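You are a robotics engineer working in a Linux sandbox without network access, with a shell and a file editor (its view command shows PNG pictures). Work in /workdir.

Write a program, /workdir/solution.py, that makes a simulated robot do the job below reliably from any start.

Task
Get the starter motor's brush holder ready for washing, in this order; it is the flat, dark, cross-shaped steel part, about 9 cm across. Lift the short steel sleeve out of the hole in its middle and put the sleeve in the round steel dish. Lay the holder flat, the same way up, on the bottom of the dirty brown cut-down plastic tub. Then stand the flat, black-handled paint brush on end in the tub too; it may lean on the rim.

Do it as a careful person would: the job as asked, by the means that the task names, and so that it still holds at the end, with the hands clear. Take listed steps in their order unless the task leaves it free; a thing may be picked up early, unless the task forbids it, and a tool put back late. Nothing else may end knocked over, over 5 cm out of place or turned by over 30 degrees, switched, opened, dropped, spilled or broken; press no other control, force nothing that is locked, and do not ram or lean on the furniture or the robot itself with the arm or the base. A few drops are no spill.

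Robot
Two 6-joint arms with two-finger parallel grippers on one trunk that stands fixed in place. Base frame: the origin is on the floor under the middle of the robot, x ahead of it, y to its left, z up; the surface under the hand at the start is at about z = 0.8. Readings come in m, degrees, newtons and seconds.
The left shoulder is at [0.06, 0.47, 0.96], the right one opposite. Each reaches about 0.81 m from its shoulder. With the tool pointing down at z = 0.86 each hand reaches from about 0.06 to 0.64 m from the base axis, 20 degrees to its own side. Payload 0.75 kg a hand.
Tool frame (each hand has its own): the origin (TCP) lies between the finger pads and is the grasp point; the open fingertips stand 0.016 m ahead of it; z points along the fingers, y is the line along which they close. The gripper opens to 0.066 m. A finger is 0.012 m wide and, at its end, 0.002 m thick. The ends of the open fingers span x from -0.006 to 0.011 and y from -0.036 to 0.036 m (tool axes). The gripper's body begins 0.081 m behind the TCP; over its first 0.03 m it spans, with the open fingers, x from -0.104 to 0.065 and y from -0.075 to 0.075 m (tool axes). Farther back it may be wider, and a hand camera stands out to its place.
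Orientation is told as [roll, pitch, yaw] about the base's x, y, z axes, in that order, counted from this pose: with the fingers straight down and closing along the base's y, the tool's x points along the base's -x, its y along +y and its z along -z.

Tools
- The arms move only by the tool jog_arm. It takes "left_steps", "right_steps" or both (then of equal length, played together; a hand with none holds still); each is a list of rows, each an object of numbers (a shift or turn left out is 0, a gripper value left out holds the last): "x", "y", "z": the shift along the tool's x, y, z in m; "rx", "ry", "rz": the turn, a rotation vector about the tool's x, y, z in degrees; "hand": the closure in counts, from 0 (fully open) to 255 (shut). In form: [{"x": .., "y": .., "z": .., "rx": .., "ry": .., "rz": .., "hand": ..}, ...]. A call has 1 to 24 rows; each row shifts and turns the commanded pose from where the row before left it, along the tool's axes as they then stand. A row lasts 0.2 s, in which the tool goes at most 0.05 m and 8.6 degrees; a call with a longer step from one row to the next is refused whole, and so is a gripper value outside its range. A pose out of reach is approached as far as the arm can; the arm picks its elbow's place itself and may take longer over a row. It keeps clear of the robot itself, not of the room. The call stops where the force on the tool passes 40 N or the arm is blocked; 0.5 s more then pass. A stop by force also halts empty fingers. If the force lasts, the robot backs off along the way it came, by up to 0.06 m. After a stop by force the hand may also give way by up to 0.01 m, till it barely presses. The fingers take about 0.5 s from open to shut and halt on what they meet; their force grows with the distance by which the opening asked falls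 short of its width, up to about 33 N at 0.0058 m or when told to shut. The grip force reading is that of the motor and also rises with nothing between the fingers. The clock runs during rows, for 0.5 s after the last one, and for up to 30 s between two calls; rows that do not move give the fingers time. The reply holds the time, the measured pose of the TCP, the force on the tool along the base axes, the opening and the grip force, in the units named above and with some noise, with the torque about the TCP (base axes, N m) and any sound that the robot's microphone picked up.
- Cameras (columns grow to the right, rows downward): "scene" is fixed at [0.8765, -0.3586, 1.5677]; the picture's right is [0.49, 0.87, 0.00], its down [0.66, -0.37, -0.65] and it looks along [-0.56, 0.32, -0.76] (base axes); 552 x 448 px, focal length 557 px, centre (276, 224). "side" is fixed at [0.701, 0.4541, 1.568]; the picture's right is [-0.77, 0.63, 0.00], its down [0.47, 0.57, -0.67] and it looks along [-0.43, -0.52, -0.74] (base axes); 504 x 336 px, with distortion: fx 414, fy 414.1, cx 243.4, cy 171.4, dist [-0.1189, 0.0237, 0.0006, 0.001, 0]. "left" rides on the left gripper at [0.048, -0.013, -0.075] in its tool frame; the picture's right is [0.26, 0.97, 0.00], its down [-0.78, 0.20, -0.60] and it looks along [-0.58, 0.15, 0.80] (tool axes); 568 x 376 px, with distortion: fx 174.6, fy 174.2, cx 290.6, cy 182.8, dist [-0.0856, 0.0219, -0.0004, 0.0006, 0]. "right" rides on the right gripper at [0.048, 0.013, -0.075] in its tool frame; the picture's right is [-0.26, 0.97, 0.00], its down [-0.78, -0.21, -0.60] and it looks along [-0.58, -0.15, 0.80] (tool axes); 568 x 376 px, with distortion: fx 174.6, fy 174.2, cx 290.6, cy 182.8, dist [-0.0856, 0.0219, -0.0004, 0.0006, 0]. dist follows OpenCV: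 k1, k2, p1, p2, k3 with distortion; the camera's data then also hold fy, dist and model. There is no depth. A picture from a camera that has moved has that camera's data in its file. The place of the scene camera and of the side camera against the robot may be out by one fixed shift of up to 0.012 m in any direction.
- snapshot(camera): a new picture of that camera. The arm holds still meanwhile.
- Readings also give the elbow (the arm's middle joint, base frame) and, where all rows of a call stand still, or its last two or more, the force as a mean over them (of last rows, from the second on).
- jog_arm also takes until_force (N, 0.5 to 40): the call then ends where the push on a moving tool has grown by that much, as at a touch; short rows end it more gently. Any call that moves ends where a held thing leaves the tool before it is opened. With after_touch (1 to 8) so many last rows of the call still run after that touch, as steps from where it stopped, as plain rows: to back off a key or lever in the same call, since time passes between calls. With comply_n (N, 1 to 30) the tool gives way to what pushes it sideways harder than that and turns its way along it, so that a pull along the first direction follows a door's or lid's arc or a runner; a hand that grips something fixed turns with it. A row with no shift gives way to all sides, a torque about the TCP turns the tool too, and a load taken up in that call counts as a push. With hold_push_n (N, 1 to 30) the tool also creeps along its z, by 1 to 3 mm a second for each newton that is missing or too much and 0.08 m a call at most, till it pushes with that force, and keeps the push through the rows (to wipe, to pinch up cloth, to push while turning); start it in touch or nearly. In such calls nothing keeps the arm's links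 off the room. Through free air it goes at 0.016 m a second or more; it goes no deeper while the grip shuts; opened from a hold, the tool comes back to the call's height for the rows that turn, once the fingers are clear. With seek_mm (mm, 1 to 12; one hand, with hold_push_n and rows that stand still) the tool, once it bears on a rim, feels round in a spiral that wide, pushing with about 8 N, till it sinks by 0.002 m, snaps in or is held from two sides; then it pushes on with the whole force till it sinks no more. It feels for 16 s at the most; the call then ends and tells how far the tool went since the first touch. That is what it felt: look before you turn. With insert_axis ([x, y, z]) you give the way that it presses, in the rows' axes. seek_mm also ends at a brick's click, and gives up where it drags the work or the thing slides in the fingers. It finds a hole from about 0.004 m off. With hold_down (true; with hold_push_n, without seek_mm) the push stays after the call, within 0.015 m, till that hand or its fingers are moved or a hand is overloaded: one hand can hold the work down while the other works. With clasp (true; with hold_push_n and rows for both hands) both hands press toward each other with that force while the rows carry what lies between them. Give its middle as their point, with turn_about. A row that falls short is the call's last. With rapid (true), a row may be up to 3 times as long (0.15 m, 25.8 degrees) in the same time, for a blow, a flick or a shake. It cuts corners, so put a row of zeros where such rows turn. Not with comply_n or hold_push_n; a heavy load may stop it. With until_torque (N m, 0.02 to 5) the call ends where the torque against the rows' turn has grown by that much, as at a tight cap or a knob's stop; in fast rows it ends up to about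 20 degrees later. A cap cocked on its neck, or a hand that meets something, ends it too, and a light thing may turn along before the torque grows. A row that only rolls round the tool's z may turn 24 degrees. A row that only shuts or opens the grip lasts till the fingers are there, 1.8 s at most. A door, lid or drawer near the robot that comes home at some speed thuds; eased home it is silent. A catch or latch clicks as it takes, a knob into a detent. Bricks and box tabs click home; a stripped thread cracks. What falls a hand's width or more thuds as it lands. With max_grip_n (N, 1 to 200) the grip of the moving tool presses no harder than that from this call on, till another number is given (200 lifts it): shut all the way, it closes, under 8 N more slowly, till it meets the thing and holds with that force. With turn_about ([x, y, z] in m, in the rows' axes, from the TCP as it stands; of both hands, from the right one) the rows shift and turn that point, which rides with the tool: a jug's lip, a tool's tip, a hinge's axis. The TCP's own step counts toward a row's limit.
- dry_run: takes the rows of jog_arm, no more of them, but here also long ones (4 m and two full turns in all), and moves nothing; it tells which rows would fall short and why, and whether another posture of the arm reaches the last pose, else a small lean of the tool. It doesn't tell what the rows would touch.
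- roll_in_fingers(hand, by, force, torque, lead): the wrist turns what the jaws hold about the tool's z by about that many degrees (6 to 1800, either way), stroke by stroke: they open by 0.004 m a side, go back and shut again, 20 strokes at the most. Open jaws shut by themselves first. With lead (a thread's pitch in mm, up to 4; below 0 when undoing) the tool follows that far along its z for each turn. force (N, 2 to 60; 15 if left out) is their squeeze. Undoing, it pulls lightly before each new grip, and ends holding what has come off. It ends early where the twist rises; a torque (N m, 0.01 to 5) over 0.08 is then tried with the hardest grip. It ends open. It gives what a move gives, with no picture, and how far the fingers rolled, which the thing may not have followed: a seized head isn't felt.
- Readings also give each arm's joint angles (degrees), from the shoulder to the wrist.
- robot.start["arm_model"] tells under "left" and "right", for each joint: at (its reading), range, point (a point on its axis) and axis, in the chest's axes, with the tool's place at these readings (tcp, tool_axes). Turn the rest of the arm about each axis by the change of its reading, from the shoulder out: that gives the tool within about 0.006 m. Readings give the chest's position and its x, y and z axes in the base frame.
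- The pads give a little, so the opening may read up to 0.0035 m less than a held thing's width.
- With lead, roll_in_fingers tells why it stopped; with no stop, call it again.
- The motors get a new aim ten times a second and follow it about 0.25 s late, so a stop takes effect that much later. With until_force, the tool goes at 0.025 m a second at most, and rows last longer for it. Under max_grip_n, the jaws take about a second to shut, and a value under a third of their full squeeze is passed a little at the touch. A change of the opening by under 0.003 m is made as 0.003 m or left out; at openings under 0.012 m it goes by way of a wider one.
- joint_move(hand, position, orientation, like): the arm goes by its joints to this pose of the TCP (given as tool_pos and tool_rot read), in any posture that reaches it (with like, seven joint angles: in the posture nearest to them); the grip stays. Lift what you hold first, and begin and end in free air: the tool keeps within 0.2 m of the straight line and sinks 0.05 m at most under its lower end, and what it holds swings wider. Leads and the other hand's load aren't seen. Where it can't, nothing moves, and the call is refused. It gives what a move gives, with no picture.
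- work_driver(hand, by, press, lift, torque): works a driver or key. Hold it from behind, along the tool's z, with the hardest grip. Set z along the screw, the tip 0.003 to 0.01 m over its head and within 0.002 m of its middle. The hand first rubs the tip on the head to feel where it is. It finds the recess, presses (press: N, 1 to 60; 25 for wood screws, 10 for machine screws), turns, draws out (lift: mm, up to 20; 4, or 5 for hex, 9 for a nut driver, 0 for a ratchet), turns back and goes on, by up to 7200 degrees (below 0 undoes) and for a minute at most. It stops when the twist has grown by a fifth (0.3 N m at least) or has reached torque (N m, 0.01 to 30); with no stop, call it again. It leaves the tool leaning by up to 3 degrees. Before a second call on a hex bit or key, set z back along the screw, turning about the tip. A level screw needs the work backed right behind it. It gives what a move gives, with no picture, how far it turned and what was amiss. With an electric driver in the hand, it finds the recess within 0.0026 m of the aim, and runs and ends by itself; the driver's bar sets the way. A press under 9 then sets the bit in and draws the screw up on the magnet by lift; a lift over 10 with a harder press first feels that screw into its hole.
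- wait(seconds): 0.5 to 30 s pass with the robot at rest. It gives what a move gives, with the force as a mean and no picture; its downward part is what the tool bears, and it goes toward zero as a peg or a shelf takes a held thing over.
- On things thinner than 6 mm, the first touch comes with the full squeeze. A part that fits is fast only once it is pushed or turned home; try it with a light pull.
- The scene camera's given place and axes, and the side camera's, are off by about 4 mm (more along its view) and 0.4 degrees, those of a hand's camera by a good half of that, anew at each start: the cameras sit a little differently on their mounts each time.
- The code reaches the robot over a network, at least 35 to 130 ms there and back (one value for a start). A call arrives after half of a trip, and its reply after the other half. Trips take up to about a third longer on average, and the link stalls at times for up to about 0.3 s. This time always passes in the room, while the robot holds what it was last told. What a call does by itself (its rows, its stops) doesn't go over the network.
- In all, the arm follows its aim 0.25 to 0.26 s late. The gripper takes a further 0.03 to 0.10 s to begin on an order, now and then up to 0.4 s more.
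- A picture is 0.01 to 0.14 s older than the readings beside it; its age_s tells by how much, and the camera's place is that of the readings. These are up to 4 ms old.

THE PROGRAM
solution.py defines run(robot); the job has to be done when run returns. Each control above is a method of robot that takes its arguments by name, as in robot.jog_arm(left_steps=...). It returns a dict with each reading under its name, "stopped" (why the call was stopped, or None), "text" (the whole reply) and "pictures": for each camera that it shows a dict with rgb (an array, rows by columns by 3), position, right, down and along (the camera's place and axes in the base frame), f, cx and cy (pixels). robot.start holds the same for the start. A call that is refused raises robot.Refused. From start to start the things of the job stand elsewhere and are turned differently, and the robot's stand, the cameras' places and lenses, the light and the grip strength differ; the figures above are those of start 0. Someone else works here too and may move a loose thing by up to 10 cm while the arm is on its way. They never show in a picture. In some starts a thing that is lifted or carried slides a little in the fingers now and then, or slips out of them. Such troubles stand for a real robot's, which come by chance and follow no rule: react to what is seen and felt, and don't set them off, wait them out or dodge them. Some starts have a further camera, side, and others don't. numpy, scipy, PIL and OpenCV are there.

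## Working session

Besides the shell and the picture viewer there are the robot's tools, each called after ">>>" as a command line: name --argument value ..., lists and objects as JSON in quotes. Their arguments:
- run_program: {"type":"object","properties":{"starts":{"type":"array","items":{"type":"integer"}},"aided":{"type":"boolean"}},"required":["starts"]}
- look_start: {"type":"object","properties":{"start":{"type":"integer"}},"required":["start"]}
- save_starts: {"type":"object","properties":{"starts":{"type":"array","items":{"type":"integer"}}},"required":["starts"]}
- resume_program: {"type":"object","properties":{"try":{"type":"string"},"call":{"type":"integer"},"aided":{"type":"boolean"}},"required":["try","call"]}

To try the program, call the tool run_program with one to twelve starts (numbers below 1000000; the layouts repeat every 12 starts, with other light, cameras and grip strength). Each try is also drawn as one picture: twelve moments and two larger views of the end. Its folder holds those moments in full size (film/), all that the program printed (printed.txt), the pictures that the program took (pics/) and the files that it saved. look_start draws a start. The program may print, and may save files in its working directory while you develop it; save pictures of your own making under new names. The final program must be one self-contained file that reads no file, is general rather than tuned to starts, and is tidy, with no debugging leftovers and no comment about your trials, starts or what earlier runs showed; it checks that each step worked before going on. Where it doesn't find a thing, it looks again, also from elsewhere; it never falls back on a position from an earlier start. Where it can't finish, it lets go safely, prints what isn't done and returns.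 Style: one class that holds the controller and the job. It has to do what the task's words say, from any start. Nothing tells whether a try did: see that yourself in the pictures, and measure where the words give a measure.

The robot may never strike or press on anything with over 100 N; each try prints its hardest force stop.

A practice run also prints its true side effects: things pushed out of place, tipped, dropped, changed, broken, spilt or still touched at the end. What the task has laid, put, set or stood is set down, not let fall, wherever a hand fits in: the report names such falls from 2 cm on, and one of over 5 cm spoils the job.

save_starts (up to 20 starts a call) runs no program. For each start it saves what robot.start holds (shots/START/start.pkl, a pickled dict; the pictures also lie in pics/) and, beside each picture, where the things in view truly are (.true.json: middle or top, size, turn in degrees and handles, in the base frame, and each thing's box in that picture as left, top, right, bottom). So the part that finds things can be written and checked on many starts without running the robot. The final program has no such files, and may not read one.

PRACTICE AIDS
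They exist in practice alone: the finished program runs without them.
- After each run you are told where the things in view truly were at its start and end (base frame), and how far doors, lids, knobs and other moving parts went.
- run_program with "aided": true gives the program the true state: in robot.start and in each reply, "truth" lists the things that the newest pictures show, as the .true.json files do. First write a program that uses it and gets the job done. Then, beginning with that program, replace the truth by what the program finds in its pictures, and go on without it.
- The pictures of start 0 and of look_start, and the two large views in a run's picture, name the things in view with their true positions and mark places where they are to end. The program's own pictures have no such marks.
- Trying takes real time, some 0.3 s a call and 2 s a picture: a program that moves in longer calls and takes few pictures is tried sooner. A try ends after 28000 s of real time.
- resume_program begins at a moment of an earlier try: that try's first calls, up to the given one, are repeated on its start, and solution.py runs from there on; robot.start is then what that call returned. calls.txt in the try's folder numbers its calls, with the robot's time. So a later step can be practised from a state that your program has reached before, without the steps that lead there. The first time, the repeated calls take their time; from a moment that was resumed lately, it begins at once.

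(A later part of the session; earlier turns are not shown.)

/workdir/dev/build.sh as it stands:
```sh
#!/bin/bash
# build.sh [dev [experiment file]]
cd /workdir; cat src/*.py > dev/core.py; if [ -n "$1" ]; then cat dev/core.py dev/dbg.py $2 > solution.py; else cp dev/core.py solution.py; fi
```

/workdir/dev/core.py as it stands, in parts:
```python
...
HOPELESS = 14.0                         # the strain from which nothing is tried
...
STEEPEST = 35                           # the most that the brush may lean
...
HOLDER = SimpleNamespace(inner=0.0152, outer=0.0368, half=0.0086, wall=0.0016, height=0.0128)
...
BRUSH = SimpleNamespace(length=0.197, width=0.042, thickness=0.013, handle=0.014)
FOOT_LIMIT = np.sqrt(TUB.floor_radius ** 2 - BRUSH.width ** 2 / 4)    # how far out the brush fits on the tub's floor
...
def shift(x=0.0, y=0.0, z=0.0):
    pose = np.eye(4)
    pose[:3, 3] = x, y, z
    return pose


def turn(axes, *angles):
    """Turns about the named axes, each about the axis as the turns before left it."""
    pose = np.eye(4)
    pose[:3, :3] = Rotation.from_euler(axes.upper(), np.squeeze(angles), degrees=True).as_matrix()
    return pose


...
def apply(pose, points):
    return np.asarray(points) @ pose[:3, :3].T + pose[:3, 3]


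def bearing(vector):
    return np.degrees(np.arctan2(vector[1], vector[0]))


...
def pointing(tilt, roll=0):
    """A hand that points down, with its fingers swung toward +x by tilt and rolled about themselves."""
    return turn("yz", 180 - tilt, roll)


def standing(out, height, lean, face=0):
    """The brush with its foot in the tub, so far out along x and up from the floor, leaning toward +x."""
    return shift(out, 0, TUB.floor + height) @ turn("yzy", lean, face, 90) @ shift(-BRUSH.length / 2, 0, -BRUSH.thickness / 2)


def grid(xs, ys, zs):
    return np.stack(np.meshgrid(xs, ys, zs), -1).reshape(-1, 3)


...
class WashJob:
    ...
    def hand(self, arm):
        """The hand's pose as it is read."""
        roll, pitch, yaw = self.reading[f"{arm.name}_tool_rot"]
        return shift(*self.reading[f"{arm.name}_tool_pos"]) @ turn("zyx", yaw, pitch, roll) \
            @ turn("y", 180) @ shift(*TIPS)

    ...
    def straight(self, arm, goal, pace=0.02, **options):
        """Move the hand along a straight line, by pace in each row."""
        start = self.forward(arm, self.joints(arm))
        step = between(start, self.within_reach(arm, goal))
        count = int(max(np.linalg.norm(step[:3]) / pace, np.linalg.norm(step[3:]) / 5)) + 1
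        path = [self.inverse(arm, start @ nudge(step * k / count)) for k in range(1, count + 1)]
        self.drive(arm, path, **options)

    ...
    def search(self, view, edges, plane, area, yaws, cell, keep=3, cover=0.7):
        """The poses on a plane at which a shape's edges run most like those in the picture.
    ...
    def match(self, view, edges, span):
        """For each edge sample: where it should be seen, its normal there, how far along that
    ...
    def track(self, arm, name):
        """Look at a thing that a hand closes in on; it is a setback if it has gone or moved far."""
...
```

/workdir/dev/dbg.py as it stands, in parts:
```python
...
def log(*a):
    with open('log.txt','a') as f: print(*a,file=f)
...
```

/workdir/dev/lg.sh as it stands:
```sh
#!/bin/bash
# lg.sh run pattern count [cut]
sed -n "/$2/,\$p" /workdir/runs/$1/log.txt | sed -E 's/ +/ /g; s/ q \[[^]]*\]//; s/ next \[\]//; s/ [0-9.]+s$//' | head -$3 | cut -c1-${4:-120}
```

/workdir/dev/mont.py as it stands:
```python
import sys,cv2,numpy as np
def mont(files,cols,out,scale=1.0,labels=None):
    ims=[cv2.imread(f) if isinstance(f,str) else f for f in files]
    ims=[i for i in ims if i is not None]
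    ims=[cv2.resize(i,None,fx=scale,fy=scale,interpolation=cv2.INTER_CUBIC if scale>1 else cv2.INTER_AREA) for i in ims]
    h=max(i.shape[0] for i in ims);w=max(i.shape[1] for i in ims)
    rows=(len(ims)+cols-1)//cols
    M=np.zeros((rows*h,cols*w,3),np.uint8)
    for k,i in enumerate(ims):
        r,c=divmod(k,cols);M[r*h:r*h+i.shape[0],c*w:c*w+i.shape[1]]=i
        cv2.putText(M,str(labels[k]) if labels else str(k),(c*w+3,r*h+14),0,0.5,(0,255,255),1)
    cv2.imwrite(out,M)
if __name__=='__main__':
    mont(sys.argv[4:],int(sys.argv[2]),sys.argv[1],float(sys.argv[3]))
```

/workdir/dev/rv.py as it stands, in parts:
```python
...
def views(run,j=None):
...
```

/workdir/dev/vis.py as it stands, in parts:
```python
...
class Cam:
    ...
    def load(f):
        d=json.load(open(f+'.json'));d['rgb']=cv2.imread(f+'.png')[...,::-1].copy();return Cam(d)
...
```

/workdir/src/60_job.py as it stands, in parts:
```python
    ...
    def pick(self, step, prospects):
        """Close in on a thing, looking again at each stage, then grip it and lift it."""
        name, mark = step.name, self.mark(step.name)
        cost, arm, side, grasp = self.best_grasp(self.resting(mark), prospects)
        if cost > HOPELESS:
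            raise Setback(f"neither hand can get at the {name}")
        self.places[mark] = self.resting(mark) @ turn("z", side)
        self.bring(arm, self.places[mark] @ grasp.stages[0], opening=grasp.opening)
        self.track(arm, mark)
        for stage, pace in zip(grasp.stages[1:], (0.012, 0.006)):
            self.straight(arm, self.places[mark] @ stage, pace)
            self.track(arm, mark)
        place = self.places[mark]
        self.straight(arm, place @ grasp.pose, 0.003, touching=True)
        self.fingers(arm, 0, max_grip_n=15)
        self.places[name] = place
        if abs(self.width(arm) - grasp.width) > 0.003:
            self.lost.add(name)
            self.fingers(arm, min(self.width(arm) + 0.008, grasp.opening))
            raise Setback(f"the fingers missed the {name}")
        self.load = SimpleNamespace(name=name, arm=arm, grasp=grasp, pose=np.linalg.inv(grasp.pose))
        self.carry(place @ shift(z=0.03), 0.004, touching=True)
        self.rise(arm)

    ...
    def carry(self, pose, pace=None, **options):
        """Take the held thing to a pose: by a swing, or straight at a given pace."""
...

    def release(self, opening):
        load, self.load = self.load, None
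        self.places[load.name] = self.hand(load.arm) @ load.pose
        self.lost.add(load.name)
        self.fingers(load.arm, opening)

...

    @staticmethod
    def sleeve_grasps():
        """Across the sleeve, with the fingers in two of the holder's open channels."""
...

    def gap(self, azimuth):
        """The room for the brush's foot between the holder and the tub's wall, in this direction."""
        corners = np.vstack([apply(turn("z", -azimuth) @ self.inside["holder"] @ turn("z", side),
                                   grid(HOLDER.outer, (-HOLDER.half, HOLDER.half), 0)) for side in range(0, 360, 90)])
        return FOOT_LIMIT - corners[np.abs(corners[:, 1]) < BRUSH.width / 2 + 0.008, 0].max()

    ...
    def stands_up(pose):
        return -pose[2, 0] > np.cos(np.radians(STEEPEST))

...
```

```bash
cd /workdir && dev/lg.sh 016_start68 " 92 straight" 10 150; echo;  dev/lg.sh 016_start69 "PLAN brush" 52 150 | tail -36; diff <(grep -v "^ *$" runs/014_start37/solution.py) <(grep -v "^ *$" runs/016_start62/solution.py) | grep -E "grip|fingers\(" | head
```

```text
 92 straight r t178 at [ 555. -110. 944.] err [-2. 3.3 4.5] [-0.6 -0.5 0.4] F [1.9, -0.7, 6.6] w 0.0134 
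 NOTE foot r 29.3 z 1.7 az -130 lean 14.5 | centre err [-7.2 4.5 0.1] lean err -0.5
 TRUE holder [0.57, -0.028, 0.813] yaw -110.0 tilt 3 z [0.805, 0.821]
 TRUE brush [0.546, -0.091, 0.901] yaw 69.0 tilt 105 z [0.804, 0.999]
 TRUE tub [0.569, -0.043, 0.839] yaw 8.0 tilt 3 z [0.798, 0.88]
 TRUE holder [0.571, -0.027, 0.81] yaw -109.0 tilt 0 z [0.804, 0.817]
 TRUE brush [0.593, -0.018, 0.866] yaw -128.0 tilt 37 z [0.8, 0.931]
 TRUE tub [0.571, -0.041, 0.837] yaw 9.0 tilt 0 z [0.8, 0.874]
 94 grip 0.040 r t181 at [ 553. -109. 945.] err [-1.9 1.8 1. ] [-0.6 -0.2 0.2] F [4.7, 1.0, -1.0] w 0.0403 
 95 straight r t184 at [ 521. -157. 959.] err [-3.1 2.8 2.9] [-1.1 -0.7 0.4] F [14.2, 7.1, -7.1] w 0.0403 

 TRUE brush [0.455, -0.088, 0.989] yaw -96.0 tilt 84 z [0.89, 1.088]
 59 swing r t119 at [ 460. -86. 1034.] err [ 1.2 -0.1 -1.7] [-0. 0.2 -0.1] F [0.6, 0.6, -7.0] w 0.0133 
 60 look right
 find tub r0.03 0.88/0.98 [540.7 -23.5 797.6] yaw -0.3 slope 6.5 next [1.49, 1.25]
 NOTE foot r 128.5 z 96.9 az -146 lean -13.6 | centre err [-3.4 7.4 7.6] lean err -7.6
 TRUE brush [0.551, -0.046, 0.99] yaw -58.0 tilt 89 z [0.891, 1.089]
 61 straight r t122 at [ 555. -49. 1036.] err [ 0.2 -0.6 -0.6] [0.1 0.3 0. ] F [-21.3, -12.3, -6.9] w 0.0133 
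 TRUE brush [0.547, -0.04, 0.922] yaw -49.0 tilt 89 z [0.823, 1.021]
 62 straight r t125 at [553. -44. 969.] err [ 3. -2.3 1.1] [ 0.1 -0.2 0.3] F [3.0, 1.8, 5.1] w 0.0133 
 63 look right
 find tub r0.03 0.85/0.84 [540.5 -27.1 811.3] yaw -0.2 slope 6.5 next [1.39, 1.37]
 NOTE foot r 20.8 z 17.0 az -102 lean -6.2 | centre err [ 1.1 0. -3. ] lean err -5.2
 TRUE brush [0.537, -0.069, 0.926] yaw 39.0 tilt 90 z [0.827, 1.024]
 64 straight r t129 at [545. -73. 973.] err [ 1.9 -1.4 -1.9] [0.4 0.1 0.3] F [18.2, 11.0, -2.7] w 0.0133 
 NOTE foot r 48.0 z 22.4 az -107 lean -5.1 | centre err [ 1.9 1.3 -1.5] lean err -5.1
 TRUE brush [0.535, -0.066, 0.905] yaw 90.0 tilt 91 z [0.806, 1.003]
 65 straight r t131 at [543. -70. 952.] err [ 1.4 -1.2 -1. ] [ 0.1 -0.2 0.5] F [4.4, 0.1, 5.1] w 0.0133 
 NOTE foot r 46.3 z 1.2 az -109 lean -4.8 | centre err [ 3.5 -0.2 -1.7] lean err -5.8
 TRUE holder [0.542, -0.016, 0.814] yaw -45.0 tilt 3 z [0.805, 0.823]
 TRUE brush [0.519, -0.081, 0.903] yaw 73.0 tilt 107 z [0.807, 0.999]
 TRUE tub [0.536, -0.029, 0.84] yaw -78.0 tilt 3 z [0.798, 0.881]
 66 straight r t134 at [ 530. -100. 951.] err [ 0.3 -1.6 1.1] [-0. 0.1 0.1] F [12.9, 7.2, -4.6] w 0.0133 
 NOTE foot r 33.6 z 5.1 az -109 lean 13.9 | centre err [-2. -2.1 1.8] lean err -3.1
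 TRUE brush [0.52, -0.08, 0.901] yaw 73.0 tilt 107 z [0.804, 0.997]
 67 straight r t136 at [532. -99. 949.] err [ 2.3 -1. 5.6] [ 0.4 -0.6 0.3] F [-0.6, -0.9, 9.0] w 0.0133 
 NOTE foot r 30.6 z 3.2 az -106 lean 14.6 | centre err [-1.1 -1.6 1.5] lean err -2.4
 TRUE holder [0.542, -0.017, 0.81] yaw -49.0 tilt 0 z [0.804, 0.817]
 TRUE brush [0.553, -0.001, 0.866] yaw -131.0 tilt 37 z [0.801, 0.932]
 TRUE tub [0.537, -0.029, 0.837] yaw -79.0 tilt 0 z [0.8, 0.874]
 69 grip 0.040 r t139 at [533. -99. 951.] err [1.7 0.3 1.9] [ 0.2 -0.3 -0.2] F [-0.3, -1.8, -1.0] w 0.0403 
 70 straight r t142 at [ 513. -153. 966.] err [-1.8 -0.6 -2.9] [-0.1 0. 0.5] F [13.9, 6.1, -6.6] w 0.0403 
 71 straight r t144 at [ 501. -187. 993.] err [-1.6 -0.4 -1.1] [-0.1 0.1 -0.5] F [-0.9, 1.6, -9.4] w 0.0403 
 72 look right
 find tub r0.03 0.63/0.91 [540.9 -30.7 821.7] yaw -0.2 slope 6.8
 STANDING lean 55.7 q 1.77 centre [18.2 29.2 64.7]
 73 swing r t150 at [ 532. -154. 1002.] err [ 1.2 -0.6 1.7] [ 0.2 0. -0.1] F [-15.4, -7.1, -3.7] w 0.0661 
```

```bash
cd /workdir && dev/lg.sh 016_start62 "PLAN sleeve" 50 170 | tail -24; grep -h "TRUE" runs/016_start62/log.txt | head -20 | cut -c1-100
```

```text
 find dish r0.03 0.61/0.84 [333.9 103.1 799.9] yaw -0.1 slope 2.6 next [0.76]
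 TRUE sleeve [0.336, 0.106, 0.823] yaw -30.0 tilt 0 z [0.814, 0.832]
 17 straight r t40 at [335. 106. 829.] err [1.5 1.6 9.2] [ 0.1 -0.8 0.1] F [-11.9, -26.4, 5.2] w 0.0296 
 TRUE sleeve [0.336, 0.107, 0.826] yaw -31.0 tilt 0 z [0.816, 0.835]
 TRUE sleeve [0.336, 0.107, 0.823] yaw -31.0 tilt 0 z [0.814, 0.832]
 19 grip 0.046 r t45 at [336. 106. 831.] err [0.5 0.4 2.3] [ 0.2 -0.1 0. ] F [0.8, 3.4, 0.8] w 0.0456 
 20 straight r t47 at [334. 107. 888.] err [ 0.3 -0.3 0.2] [-0. 0.2 -0. ] F [-13.5, -32.2, -5.7] w 0.0456 
 21 look right
 find dish r0.03 0.80/0.89 [335.3 101.6 800.4] yaw 0.0 slope 2.3
 find sleeve r0.0626 0.65/0.83 [339.8 101.7 820.3] yaw 0.0 slope 5.6 next [0.76, 0.52]
 PLACED sleeve True
ATTEMPT holder
PLAN holder right side 0 tilt 26 flip 1 pick 0.01 place 0.02
 22 swing r t49 at [336. 101. 889.] err [-14. 200. -5.8] [ -6.8 -23.3 119.2] F [-11.7, -27.0, -4.8] w 0.0354 stopped in row 4 (right hand): the force on the tool passed i
SETBACK the right arm was stopped: stopped in row 4 (right hand): the force on the tool passed its limit at 40 N (the readings are from after the stop); the commanded pos
ATTEMPT holder
PLAN holder right side 0 tilt 26 flip 1 pick 0.01 place 0.02
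 23 swing r t50 at [338. 98. 899.] err [-11.5 196.9 4.3] [ -4.5 -22.8 115.2] F [-14.0, -30.8, -5.3] w 0.0354 stopped in row 5 (right hand): the force on the tool passed i
SETBACK the right arm was stopped: stopped in row 5 (right hand): the force on the tool passed its limit at 40 N (the readings are from after the stop); the commanded pos
ATTEMPT holder
PLAN holder right side 0 tilt 26 flip 1 pick 0.01 place 0.02
 24 swing r t55 at [346. -95. 892.] err [-4. 3.6 -2.5] [ 0.3 -0.4 0.5] F [7.6, 18.8, -1.8] w 0.0354 
 25 look right
 find holder r0.03 0.87/1.00 [368.3 -95.3 804.2] yaw 0.6 slope 0.9
         TRUE sleeve [0.36, -0.1, 0.809] yaw -90.0 tilt 0 z [0.8, 0.818]
         TRUE holder [0.36, -0.1, 0.806] yaw -90.0 tilt 0 z [0.8, 0.813]
         TRUE brush [0.349, -0.359, 0.806] yaw 153.0 tilt 0 z [0.8, 0.813]
         TRUE tub [0.5, -0.08, 0.837] yaw -90.0 tilt 0 z [0.8, 0.874]
         TRUE dish [0.332, 0.104, 0.821] yaw -26.0 tilt 0 z [0.8, 0.842]
         TRUE sleeve [0.362, -0.098, 0.809] yaw -91.0 tilt 0 z [0.8, 0.818]
         TRUE holder [0.363, -0.097, 0.806] yaw -90.0 tilt 0 z [0.8, 0.813]
         TRUE sleeve [0.36, -0.1, 0.831] yaw -90.0 tilt 0 z [0.822, 0.84]
         TRUE sleeve [0.36, -0.1, 0.867] yaw -90.0 tilt 1 z [0.857, 0.876]
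         TRUE sleeve [0.331, 0.087, 0.868] yaw -31.0 tilt 2 z [0.858, 0.877]
         TRUE sleeve [0.335, 0.104, 0.829] yaw -31.0 tilt 0 z [0.82, 0.838]
         TRUE sleeve [0.336, 0.106, 0.823] yaw -30.0 tilt 0 z [0.814, 0.832]
         TRUE sleeve [0.336, 0.107, 0.826] yaw -31.0 tilt 0 z [0.816, 0.835]
         TRUE sleeve [0.336, 0.107, 0.823] yaw -31.0 tilt 0 z [0.814, 0.832]
         TRUE holder [0.363, -0.093, 0.806] yaw -89.0 tilt 0 z [0.8, 0.813]
         TRUE holder [0.361, -0.095, 0.806] yaw -89.0 tilt 0 z [0.8, 0.813]
         TRUE holder [0.362, -0.131, 0.806] yaw -87.0 tilt 0 z [0.8, 0.813]
         TRUE holder [0.364, -0.155, 0.806] yaw -85.0 tilt 0 z [0.8, 0.813]
         TRUE holder [0.366, -0.186, 0.806] yaw -86.0 tilt 0 z [0.8, 0.813]
         TRUE holder [0.367, -0.184, 0.806] yaw -86.0 tilt 0 z [0.8, 0.813]
```

```bash
cd /workdir && cat > dev/t_drift.py <<'E'
import sys,re,glob;sys.path.insert(0,'/workdir/dev')
from rv import *
R=[]
for d in sorted(glob.glob('runs/01[3456]_*')):
    L=open(d+'/log.txt').read().split('\n')
    V={v['call']:v for v in pickle.load(open(d+'/views.pkl','rb'))}
    seq=[];call=None;notes=[]
    def flush():
        if len(seq)==3 and len(notes)>=3 and max(s[3] for s in seq)<1:
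            yaw=np.radians(seq[-1][2]);ax=np.array([np.cos(yaw),np.sin(yaw),0])
            P=np.array([s[1] for s in seq]);C=np.array([V[s[0]]['pose'][:3,3]*1e3 for s in seq])
            R.append((d[5:],(P[1:]-P[0])@ax,P[1:,2]-P[0,2],(C[2]-C[0])@ax,C[2,2]-C[0,2],notes[0],notes[1],notes[2]))
    for l in L:
        if l.startswith('PLAN'): flush();seq=[];notes=[]
        m=re.match(r'\s*(\d+) look',l)
        if m: call=int(m[1])
        m=re.search(r'find brush r0.03 \S+ \[(.*?)\] yaw (\S+) slope (\S+)',l)
        if m: seq.append((call,np.array(m[1].split(),float),float(m[2]),float(m[3])))
        m=re.search(r'lean err (\S+)',l)
        if m: notes.append(float(m[1]))
    flush()
for r in R: print(r[0],r[1],r[2],'%.0f %.0f'%r[3:5],r[5:])
X=np.array([[*r[1],*r[2],1] for r in R]);y=np.array([r[7] for r in R])
for cols in ([4],[1,4],[0,1,4],[0,1,2,3,4],[1,3,4]):
    c=np.linalg.lstsq(X[:,cols],y,rcond=None)[0];print(cols,c.round(2).tolist(),(y-X[:,cols]@c).std().round(2))
E
python dev/t_drift.py; for r in 005_start8 006_start2 010_start1 010_start6; do grep -m1 -B3 "held thing left" runs/$r/printed.txt | cut -c1-130; done
```

```text
015_start47 [-4.7 -6.6] [1.7 2.7] -25 -110 (3.9, 2.7, 3.0)
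015_start47 [2.3 3.9] [-0.2  2.2] -32 -118 (3.7, 0.4, 1.2)
015_start48 [2.2 3.5] [2.7 4. ] -25 -106 (-2.6, -3.5, -3.0)
015_start50 [1.4 1.6] [4.9 6.7] -45 -109 (-0.7, 2.0, 1.1)
015_start51 [-2.6 -3.7] [0.1 0.2] -35 -107 (-50.4, -34.5, -14.0)
015_start53 [3.1 6. ] [6.4 4.5] -39 -122 (-5.1, -3.4, -3.9)
016_start60 [2.1 3.7] [2.5 3.4] -30 -108 (-1.8, -1.5, -2.1)
016_start61 [-3.4 -5.2] [3.2 2.3] -21 -103 (-0.1, -0.7, -1.1)
016_start62 [0.2 0.3] [3.7 6.9] -25 -107 (-4.1, -4.3, -4.5)
016_start63 [-1.1 -2.3] [-1.2  2.7] -40 -107 (-5.2, -3.9, -3.3)
016_start64 [-2.7 -3.9] [1.  3.6] -9 -106 (-0.5, 1.1, 0.6)
016_start65 [-4.  -7.1] [0.2 1.5] -49 -110 (-1.5, -0.9, -2.0)
016_start66 [6.8 9. ] [6.2 8.6] -26 -105 (1.8, -0.1, 0.6)
016_start67 [ 7. 11.] [7.4 6.3] -34 -124 (-3.2, -1.3, -1.2)
016_start68 [-1.1 -1.3] [-1.2  1.1] -29 -108 (0.6, 0.8, -2.2)
016_start68 [4.4 6.5] [5.5 7.3] -29 -118 (-1.4, -1.2, -1.2)
016_start69 [ 3.7 10.6] [9.5 8.6] -28 -115 (-7.6, -5.2, -5.1)
016_start69 [-5.5 -7.3] [4.  7.7] -20 -100 (4.1, 5.4, 5.5)
016_start70 [-4.8 -2.7] [-3.6 -1.7] -13 -109 (-0.2, 0.5, -0.1)
016_start71 [-4.4 -5.7] [1.7 5. ] -27 -105 (0.1, -1.2, -1.0)
[4] [-1.63] 3.77
[1, 4] [-0.09, -1.59] 3.74
[0, 1, 4] [0.15, -0.19, -1.53] 3.73
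[0, 1, 2, 3, 4] [-0.3, 0.05, -0.66, 1.14, -4.64] 3.33
[1, 3, 4] [-0.24, 0.59, -3.98] 3.46
    TRUE brush holder [0.459, 0.004, 0.806] yaw -90.0 tilt 0 [0.8, 0.813]
   see holder 0.39/0.53 [462.3  -2.1 798.7] yaw 0.2 slope 3.5
lift       t51 err [-1.6  1.5 -5.9] [-0.2 -0.3 -0.2] dq [ 0.2  0.9 -0.7 -0.   0.2 -0. ] q3 43 F [-1.5, -1.8, -9.3] w 0.0163 32.9 
lift       t52 err [ -4.1   0.9 -47.2] [-0.2 -0.5 -0.2] dq [ 0.3  0.6  7.6 -0.6 -7.1  3. ] q3 40 F [-14.6, -20.9, -2.4] w 0.0 25.7
lift       t52 err [-0.5 -2.5 -7. ] [-0.5 -0.3 -0.3] dq [-0.1  0.6  0.4 -0.3 -0.4  0.3] q3 95 F [0.9, -0.6, -9.4] w 0.0163 22.8 
    TRUE brush holder [0.361, -0.1, 0.82] yaw -91.0 tilt 22 [0.798, 0.842]
    TRUE cut-down tub [0.5, -0.08, 0.837] yaw -90.0 tilt 0 [0.8, 0.874]
lift       t54 err [  1.   -3.7 -21.2] [-1.  -0.3 -0.3] dq [-0.2  2.3  0.8 -1.3 -1.6  1.8] q3 94 F [1.4, 0.9, 1.2] w 0.0 17.7 stop
Trying again: the right arm was stopped: stopped in row 9 (right hand): the arm was blocked (forearm on something outside); the co
Trying again: the right arm was stopped: stopped in row 6 (right hand): the arm was blocked; the commanded pose is now the measure
Trying again: the right arm was stopped: stopped in row 8 (right hand): the arm was blocked (forearm on something outside); the co
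Trying again: the right arm was stopped: stopped in row 20 (right hand): the held thing left the tool; the commanded pose is now t
Trying again: the right arm was stopped: stopped in row 8 (right hand): the force on the tool passed its limit at 40 N (the readin
Trying again: the right arm was stopped: stopped in row 6 (right hand): the arm was blocked; the commanded pose is now the measure
Trying again: the right arm was stopped: stopped in row 21 (right hand): the held thing left the tool; the commanded pose is now t
```

```bash
cd /workdir && cat > dev/t_rel.py <<'E'
import sys,re,glob,numpy as np
for d in sorted(glob.glob('runs/'+sys.argv[1]+'_*')):
    try: L=open(d+'/log.txt').read().split('\n')
    except: continue
    T={};pre=None;t0=None;wall=None
    for i,l in enumerate(L):
        m=re.match(r'\s+TRUE (\w+) \[(.*?)\] yaw (\S+) tilt (\S+) z \[(.*?)\]',l)
        if m: T[m[1]]=(np.array(m[2].split(','),float)*1e3,float(m[3]),float(m[4]),np.array(m[5].split(','),float)*1e3)
        if 'PLAN brush' in l: t0=T['tub'][0]
        if re.search(r'\d+ straight',l) and 'brush' in T and T['brush'][0][2]>890 and re.search(r'w 0.01',l): pre=dict(T)
        if 'grip 0.040' in l and pre:
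            def d_(T):
                b,t,h=T['brush'],T['tub'],T['holder'];r=(b[0]-t[0])[:2];u=r/np.linalg.norm(r);lean=abs(b[2]-90)
                return f"lean {lean:2.0f} r {np.linalg.norm(r):2.0f} foot {np.linalg.norm(r)-98.5*np.sin(np.radians(lean)):3.0f} z {b[3][0]:.0f} tubtilt {t[2]:.0f} holder {(h[0]-t[0])[:2]@u:3.0f}"
            print(d[5:],'|',d_(pre),'|',d_(T),'| moved %.0f'%np.linalg.norm((T['tub'][0]-t0)[:2]));pre=None
E
python dev/t_rel.py '01[2346]'
```

```text
012_start16 | lean 13 r 50 foot  28 z 804 tubtilt 0 holder  -9 | lean 13 r 50 foot  28 z 804 tubtilt 0 holder  -9 | moved 3
012_start18 | lean  9 r 46 foot  31 z 804 tubtilt 0 holder -10 | lean 12 r 49 foot  28 z 804 tubtilt 0 holder -10 | moved 0
013_start21 | lean  7 r 42 foot  30 z 803 tubtilt 0 holder -12 | lean 10 r 47 foot  30 z 804 tubtilt 0 holder -11 | moved 11
013_start22 | lean 10 r 46 foot  29 z 815 tubtilt 0 holder  -5 | lean  9 r 49 foot  34 z 802 tubtilt 0 holder  -6 | moved 17
013_start23 | lean 15 r 46 foot  21 z 810 tubtilt 0 holder  -8 | lean 17 r 51 foot  22 z 804 tubtilt 0 holder  -9 | moved 2
013_start24 | lean 10 r 49 foot  31 z 803 tubtilt 0 holder  -8 | lean 10 r 49 foot  31 z 803 tubtilt 0 holder  -8 | moved 8
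013_start27 | lean  5 r 45 foot  36 z 804 tubtilt 0 holder -10 | lean 54 r 32 foot -48 z 801 tubtilt 0 holder  11 | moved 11
013_start31 | lean 15 r 43 foot  17 z 807 tubtilt 0 holder -14 | lean 16 r 45 foot  18 z 805 tubtilt 0 holder -14 | moved 0
014_start32 | lean 14 r 49 foot  26 z 804 tubtilt 1 holder -14 | lean 13 r 49 foot  27 z 804 tubtilt 0 holder -14 | moved 8
014_start33 | lean 19 r 52 foot  20 z 804 tubtilt 4 holder -16 | lean 17 r 51 foot  22 z 803 tubtilt 0 holder -14 | moved 9
014_start34 | lean 13 r 47 foot  24 z 804 tubtilt 2 holder -13 | lean 13 r 46 foot  23 z 804 tubtilt 0 holder -14 | moved 18
014_start35 | lean 25 r 49 foot   8 z 814 tubtilt 0 holder  -6 | lean 43 r 54 foot -13 z 808 tubtilt 0 holder -10 | moved 3
014_start35 | lean 24 r 42 foot   2 z 811 tubtilt 0 holder -10 | lean 46 r 52 foot -19 z 809 tubtilt 0 holder -10 | moved 0
014_start36 | lean 13 r 49 foot  27 z 803 tubtilt 0 holder  -9 | lean 13 r 49 foot  27 z 803 tubtilt 0 holder  -9 | moved 7
014_start37 | lean 16 r 49 foot  21 z 804 tubtilt 0 holder -13 | lean 18 r 51 foot  21 z 803 tubtilt 0 holder -13 | moved 8
014_start38 | lean 12 r 48 foot  27 z 803 tubtilt 0 holder -11 | lean 13 r 51 foot  28 z 804 tubtilt 0 holder -11 | moved 6
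014_start39 | lean 10 r 47 foot  30 z 804 tubtilt 0 holder  -8 | lean 10 r 47 foot  30 z 804 tubtilt 0 holder  -8 | moved 11
014_start40 | lean 13 r 48 foot  26 z 804 tubtilt 0 holder  -8 | lean 14 r 49 foot  25 z 804 tubtilt 0 holder -10 | moved 9
014_start41 | lean 19 r 46 foot  13 z 814 tubtilt 0 holder -10 | lean 37 r 60 foot   1 z 815 tubtilt 0 holder -11 | moved 0
014_start42 | lean  8 r 48 foot  34 z 804 tubtilt 2 holder -12 | lean  9 r 47 foot  32 z 804 tubtilt 0 holder -11 | moved 15
014_start43 | lean 12 r 47 foot  26 z 804 tubtilt 0 holder -10 | lean 14 r 48 foot  25 z 804 tubtilt 0 holder -10 | moved 6
016_start60 | lean 15 r 50 foot  24 z 803 tubtilt 0 holder -13 | lean 15 r 50 foot  24 z 803 tubtilt 0 holder -13 | moved 9
016_start61 | lean 13 r 50 foot  28 z 804 tubtilt 0 holder -11 | lean 14 r 49 foot  26 z 804 tubtilt 0 holder -11 | moved 14
016_start62 | lean 17 r 51 foot  22 z 804 tubtilt 0 holder -13 | lean 17 r 50 foot  21 z 804 tubtilt 0 holder -13 | moved 8
016_start63 | lean 15 r 51 foot  26 z 804 tubtilt 2 holder -13 | lean  0 r 28 foot  28 z 803 tubtilt 0 holder -12 | moved 2
016_start64 | lean 14 r 51 foot  27 z 804 tubtilt 0 holder  -6 | lean 14 r 51 foot  27 z 804 tubtilt 0 holder  -6 | moved 7
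016_start65 | lean 18 r 51 foot  21 z 815 tubtilt 0 holder -12 | lean 21 r 56 foot  21 z 815 tubtilt 0 holder -12 | moved 2
016_start66 | lean  9 r 52 foot  37 z 804 tubtilt 6 holder -10 | lean  9 r 48 foot  33 z 804 tubtilt 0 holder -10 | moved 14
016_start67 | lean 16 r 47 foot  19 z 805 tubtilt 0 holder -12 | lean 16 r 47 foot  19 z 805 tubtilt 0 holder -13 | moved 4
016_start68 | lean 15 r 54 foot  29 z 804 tubtilt 3 holder -14 | lean 53 r 32 foot -47 z 800 tubtilt 0 holder  10 | moved 20
016_start68 | lean 54 r 31 foot -49 z 899 tubtilt 0 holder  13 | lean 89 r 142 foot  44 z 798 tubtilt 0 holder -11 | moved 18
016_start68 | lean 11 r 48 foot  29 z 803 tubtilt 0 holder -14 | lean 11 r 49 foot  30 z 803 tubtilt 0 holder -12 | moved 8
016_start69 | lean 17 r 53 foot  25 z 804 tubtilt 3 holder -14 | lean 53 r 32 foot -46 z 801 tubtilt 0 holder  13 | moved 13
016_start69 | lean 52 r 32 foot -46 z 888 tubtilt 0 holder  13 | lean 90 r 177 foot  79 z 800 tubtilt 0 holder -12 | moved 16
016_start69 | lean  8 r 41 foot  28 z 803 tubtilt 0 holder -14 | lean  9 r 44 foot  28 z 804 tubtilt 0 holder -14 | moved 15
016_start70 | lean  9 r 42 foot  27 z 804 tubtilt 1 holder -12 | lean 10 r 44 foot  27 z 804 tubtilt 1 holder -12 | moved 19
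016_start71 | lean 12 r 50 foot  30 z 804 tubtilt 0 holder  -7 | lean 12 r 50 foot  30 z 804 tubtilt 0 holder  -7 | moved 9
```

```bash
cd /workdir && grep -h STANDING runs/01[46]_*/log.txt | awk '{print $3,$5,$NF}' | tr '\n' ';'; echo; for d in runs/016_*; do grep NOTE $d/log.txt | sed -n 2p | cut -d'|' -f2; done | tr '\n' ';'; dev/lg.sh 016_start65 "PLAN brush" 45 150 | tail -31 | grep -v "TRUE"
```

```text
2.6 [-24.8 1.6s;21.8 [-16.6 1.8s;16.1 [-26.4 1.6s;41.7 [-46.4 1.6s;1.6s  1.6s;41.9 [-50.2 1.6s;42.2 [-17.2 1.7s;1.6s  1.6s;1.8s  1.8s;1.6s  1.6s;1.5s  1.5s;1.6s  1.6s;1.5s  1.5s;1.6s  1.6s;1.7s  1.7s;1.7s  1.7s;1.4s  1.4s;1.4s  1.4s;1.3s  1.3s;1.4s  1.4s;1.5s  1.5s;13.4 [-15.8 1.7s;15.9 [-12.2 1.7s;12.7 [-42. 1.5s;11.9 [ 1.6s;13.2 [-37.8 1.7s;33.2 [-17.1 1.7s;11.1 [ 1.6s;17.6 [-23.4 1.6s;22.0 1.29 101.5];14.7 1.30 103.5];13.7 1.45 100.5];9.5 1.31 103.3];19.1 1.45 100.2];21.6 1.52 107.3];9.0 1.31 103.6];18.7 1.37 104.2];56.6 1.49 63.7];57.4 1.61 64.4];55.7 1.56 62.6];50.1 1.59 63.6];16.5 1.36 103.7];55.7 1.77 64.7];55.8 1.57 63.9];42.5 1.52 64.5];54.3 1.48 64.5];8.8 1.30 106.5];12.7 1.20 105.7];15.3 1.33 ];
 centre err [ 2.5  3.5 -2.2] lean err -1.5; centre err [ 3.9  7.5 -5.1] lean err -0.7; centre err [ 0.1  0.5 -1.7] lean err -4.3; centre err [-6.5  4.3  3.3] lean err -3.9; centre err [ 0.6  1.6 -6. ] lean err 1.1; centre err [-0.2  2.3 -4.6] lean err -0.9; centre err [ 1.4 -1.4  2.9] lean err -0.1; centre err [ 1.9 -1.2 -3.7] lean err -1.3; centre err [-0.  -0.2 -4.6] lean err 0.8; centre err [ 1.1  0.  -3. ] lean err -5.2; centre err [-3.3 12.1  1.1] lean err 0.5; centre err [3.1 2.7 3. ] lean err -1.2; 58 straight r t122 at [ 426. -394. 832.] err [0.4 3. 1.1] [0.4 0.9 0.3] F [-1.6, 1.8, -10.2] w 0.0133 
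 59 straight r t124 at [ 426. -391. 856.] err [0.1 2.8 1.2] [0.4 0.7 0.2] F [-1.2, 1.7, -10.9] w 0.0133 
 61 swing r t131 at [ 422. -4. 1041.] err [-1.3 1. 0.9] [-0.1 0.3 0.5] F [-10.6, -21.7, -8.9] w 0.0133 
 62 look right
 find tub r0.03 0.90/1.00 [495.9 -65.4 803.3] yaw -0.6 slope 1.0 next [1.49]
 NOTE foot r 126.9 z 97.8 az 151 lean -14.5 | centre err [-1.7 -5.4 -5.9] lean err -1.5
 63 straight r t134 at [ 494. -67. 1045.] err [-1.5 2.8 0.6] [-0.6 0. 0. ] F [12.0, 18.1, 3.0] w 0.0133 
 64 straight r t136 at [494. -67. 977.] err [-0.8 1.3 2.3] [-0.5 -0.2 0. ] F [2.0, 3.8, 6.2] w 0.0133 
 65 look right
 find tub r0.03 0.86/0.94 [493.9 -70.9 802.5] yaw -0.6 slope 2.1 next [1.52, 1.15]
 NOTE foot r 20.8 z 32.8 az 167 lean -7.9 | centre err [-0.2 2.3 -4.6] lean err -0.9
 66 straight r t140 at [460. -83. 968.] err [-1. -0.2 -0.5] [-0.1 -0. -0. ] F [12.1, 16.5, -2.5] w 0.0133 
 NOTE foot r 47.9 z 23.5 az -170 lean -5.0 | centre err [-1.8 1.1 -6.4] lean err -2.0
 67 straight r t143 at [461. -80. 947.] err [-0.9 1.5 0.3] [-0.3 -0.2 0.1] F [1.1, 3.4, 5.8] w 0.0133 
 NOTE foot r 46.3 z 2.2 az -173 lean -4.8 | centre err [-1.7 0.2 -6.6] lean err -1.8
 68 straight r t146 at [430. -87. 945.] err [-0.7 -0.2 -0.5] [-0.5 0.2 -0. ] F [2.1, 2.3, 5.4] w 0.0133 
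 NOTE foot r 33.2 z 3.4 az -171 lean 13.8 | centre err [ -1.8 -4.8 -13. ] lean err -3.2
 69 straight r t148 at [431. -86. 940.] err [-0.3 0. 2.3] [-0.2 -0. 0.3] F [-0.8, -4.6, 6.0] w 0.0133 
 NOTE foot r 32.2 z -0.6 az -172 lean 14.0 | centre err [ -4.3 -6.3 -13.1] lean err -4.0
```

```bash
cd /workdir && python - <<'E'
import re
p='src/60_job.py';s=open(p).read()
old=s[s.index("    def gap(self, azimuth):"):s.index("    @staticmethod\n    def stands_up")]
new='''    def cramp(self, azimuth):
        """How ill the tub's side in this direction suits the brush's foot, which needs room between
        the wall and the holder, and should come to rest against two of the holder's arms."""
        holder = turn("z", -azimuth) @ self.inside["holder"]
        corners = np.vstack([apply(holder @ turn("z", side), grid(HOLDER.outer, (-HOLDER.half, HOLDER.half), 0))
                             for side in range(0, 360, 90)])
        room = FOOT_LIMIT - corners[np.abs(corners[:, 1]) < BRUSH.width / 2 + 0.008, 0].max()
        return (max(0.02 - room, 0) / 0.005) ** 2 + ((bearing(holder[:2, 0]) % 90 - 45) / 33) ** 4

    def brush_ways(self, grasp):
        """Bristles down along the wall to the floor, then across to the holder, which keeps them from
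        sliding, till the brush leans toward the rim. It must not touch the rim, or the tub would tip.
        The camera has to be on the bristles' side to see the tub."""
        if not grasp.roll or grasp.tilt < 15:
            return []
        dip = grasp.tilt - 43
        poses = [standing(*stage) for stage in ((0.022, 0.1, dip), (0.022, 0.03, dip), (0.046, 0.024, -5),
                                                (0.045, 0, -5), (0.044, 0.004, -4), (0.024, 0.004, 12),
                                                (0.024, -0.002, 12))]

        def outside(out, aside, height, tilt):
            return [shift(out, aside, height) @ turn("z", 180) @ pointing(tilt) @ np.linalg.inv(grasp.pose)]

        return [(self.cramp(azimuth), [turn("z", azimuth) @ pose for pose in way])
                for way in (outside(0.07, aside, 0.23, 42) + poses + outside(0.155, 0, 0.19, 60) for aside in (-0.085, 0.085))
                for azimuth in range(0, 360, 10) if self.cramp(azimuth) < HOPELESS]

    def place_brush(self, way):
        arm, grasp = self.load.arm, self.load.grasp
        beside, over, inside, at_wall, on_floor, *across, clear = way
        self.carry(self.places["tub"] @ beside)
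        self.track(arm, "tub")
        self.carry(self.places["tub"] @ over, 0.012)
        self.carry(self.places["tub"] @ inside, 0.008)
        self.track(arm, "tub")
        tub = self.places["tub"]
        self.carry(tub @ at_wall, 0.003, touching=True)
        tub = self.touch_down(tub @ on_floor) @ tub
        for pose in across:
            self.carry(tub @ pose, 0.003, touching=True)
        self.release(grasp.opening)
        self.straight(arm, self.hand(arm) @ shift(z=-0.06), 0.008)
        self.straight(arm, tub @ clear @ grasp.pose, 0.01)

'''
s=s.replace(old,new)
s=s.replace('''    def release(self, opening):''','''    def touch_down(self, pose):
        """Lower the held thing at a pose till it is borne, and give the shift from the pose to that height."""
        for depth in (0.005, 0.01, 0.015):
            self.carry(pose @ np.eye(4) + shift(z=-depth) - np.eye(4), 0.003, touching=True)
            height = (self.hand(self.load.arm) @ self.load.pose - pose)[2, 3]
            if height + depth > 0.0035:
                break
        return shift(z=height)

    def release(self, opening):''').replace("pose @ np.eye(4) + shift(z=-depth) - np.eye(4)","shift(z=-depth) @ pose")
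s=s.replace("        self.carry(place @ shift(z=0.03), 0.004, touching=True)\n","        self.carry(shift(z=0.03) @ place @ shift(x=0.03 * min(place[2, 0], 0)), 0.004, touching=True)\n")
s=s.replace("        return -pose[2, 0] > np.cos(np.radians(STEEPEST))","        return -pose[2, 0] > np.cos(np.radians(STEEPEST)) and pose[2, 3] > 0.46 * BRUSH.length")
open(p,'w').write(s)
E
dev/build.sh dev; grep -n "TUB\b\|max_grip" src/60_job.py | head -0
```

```text
(no output)
```

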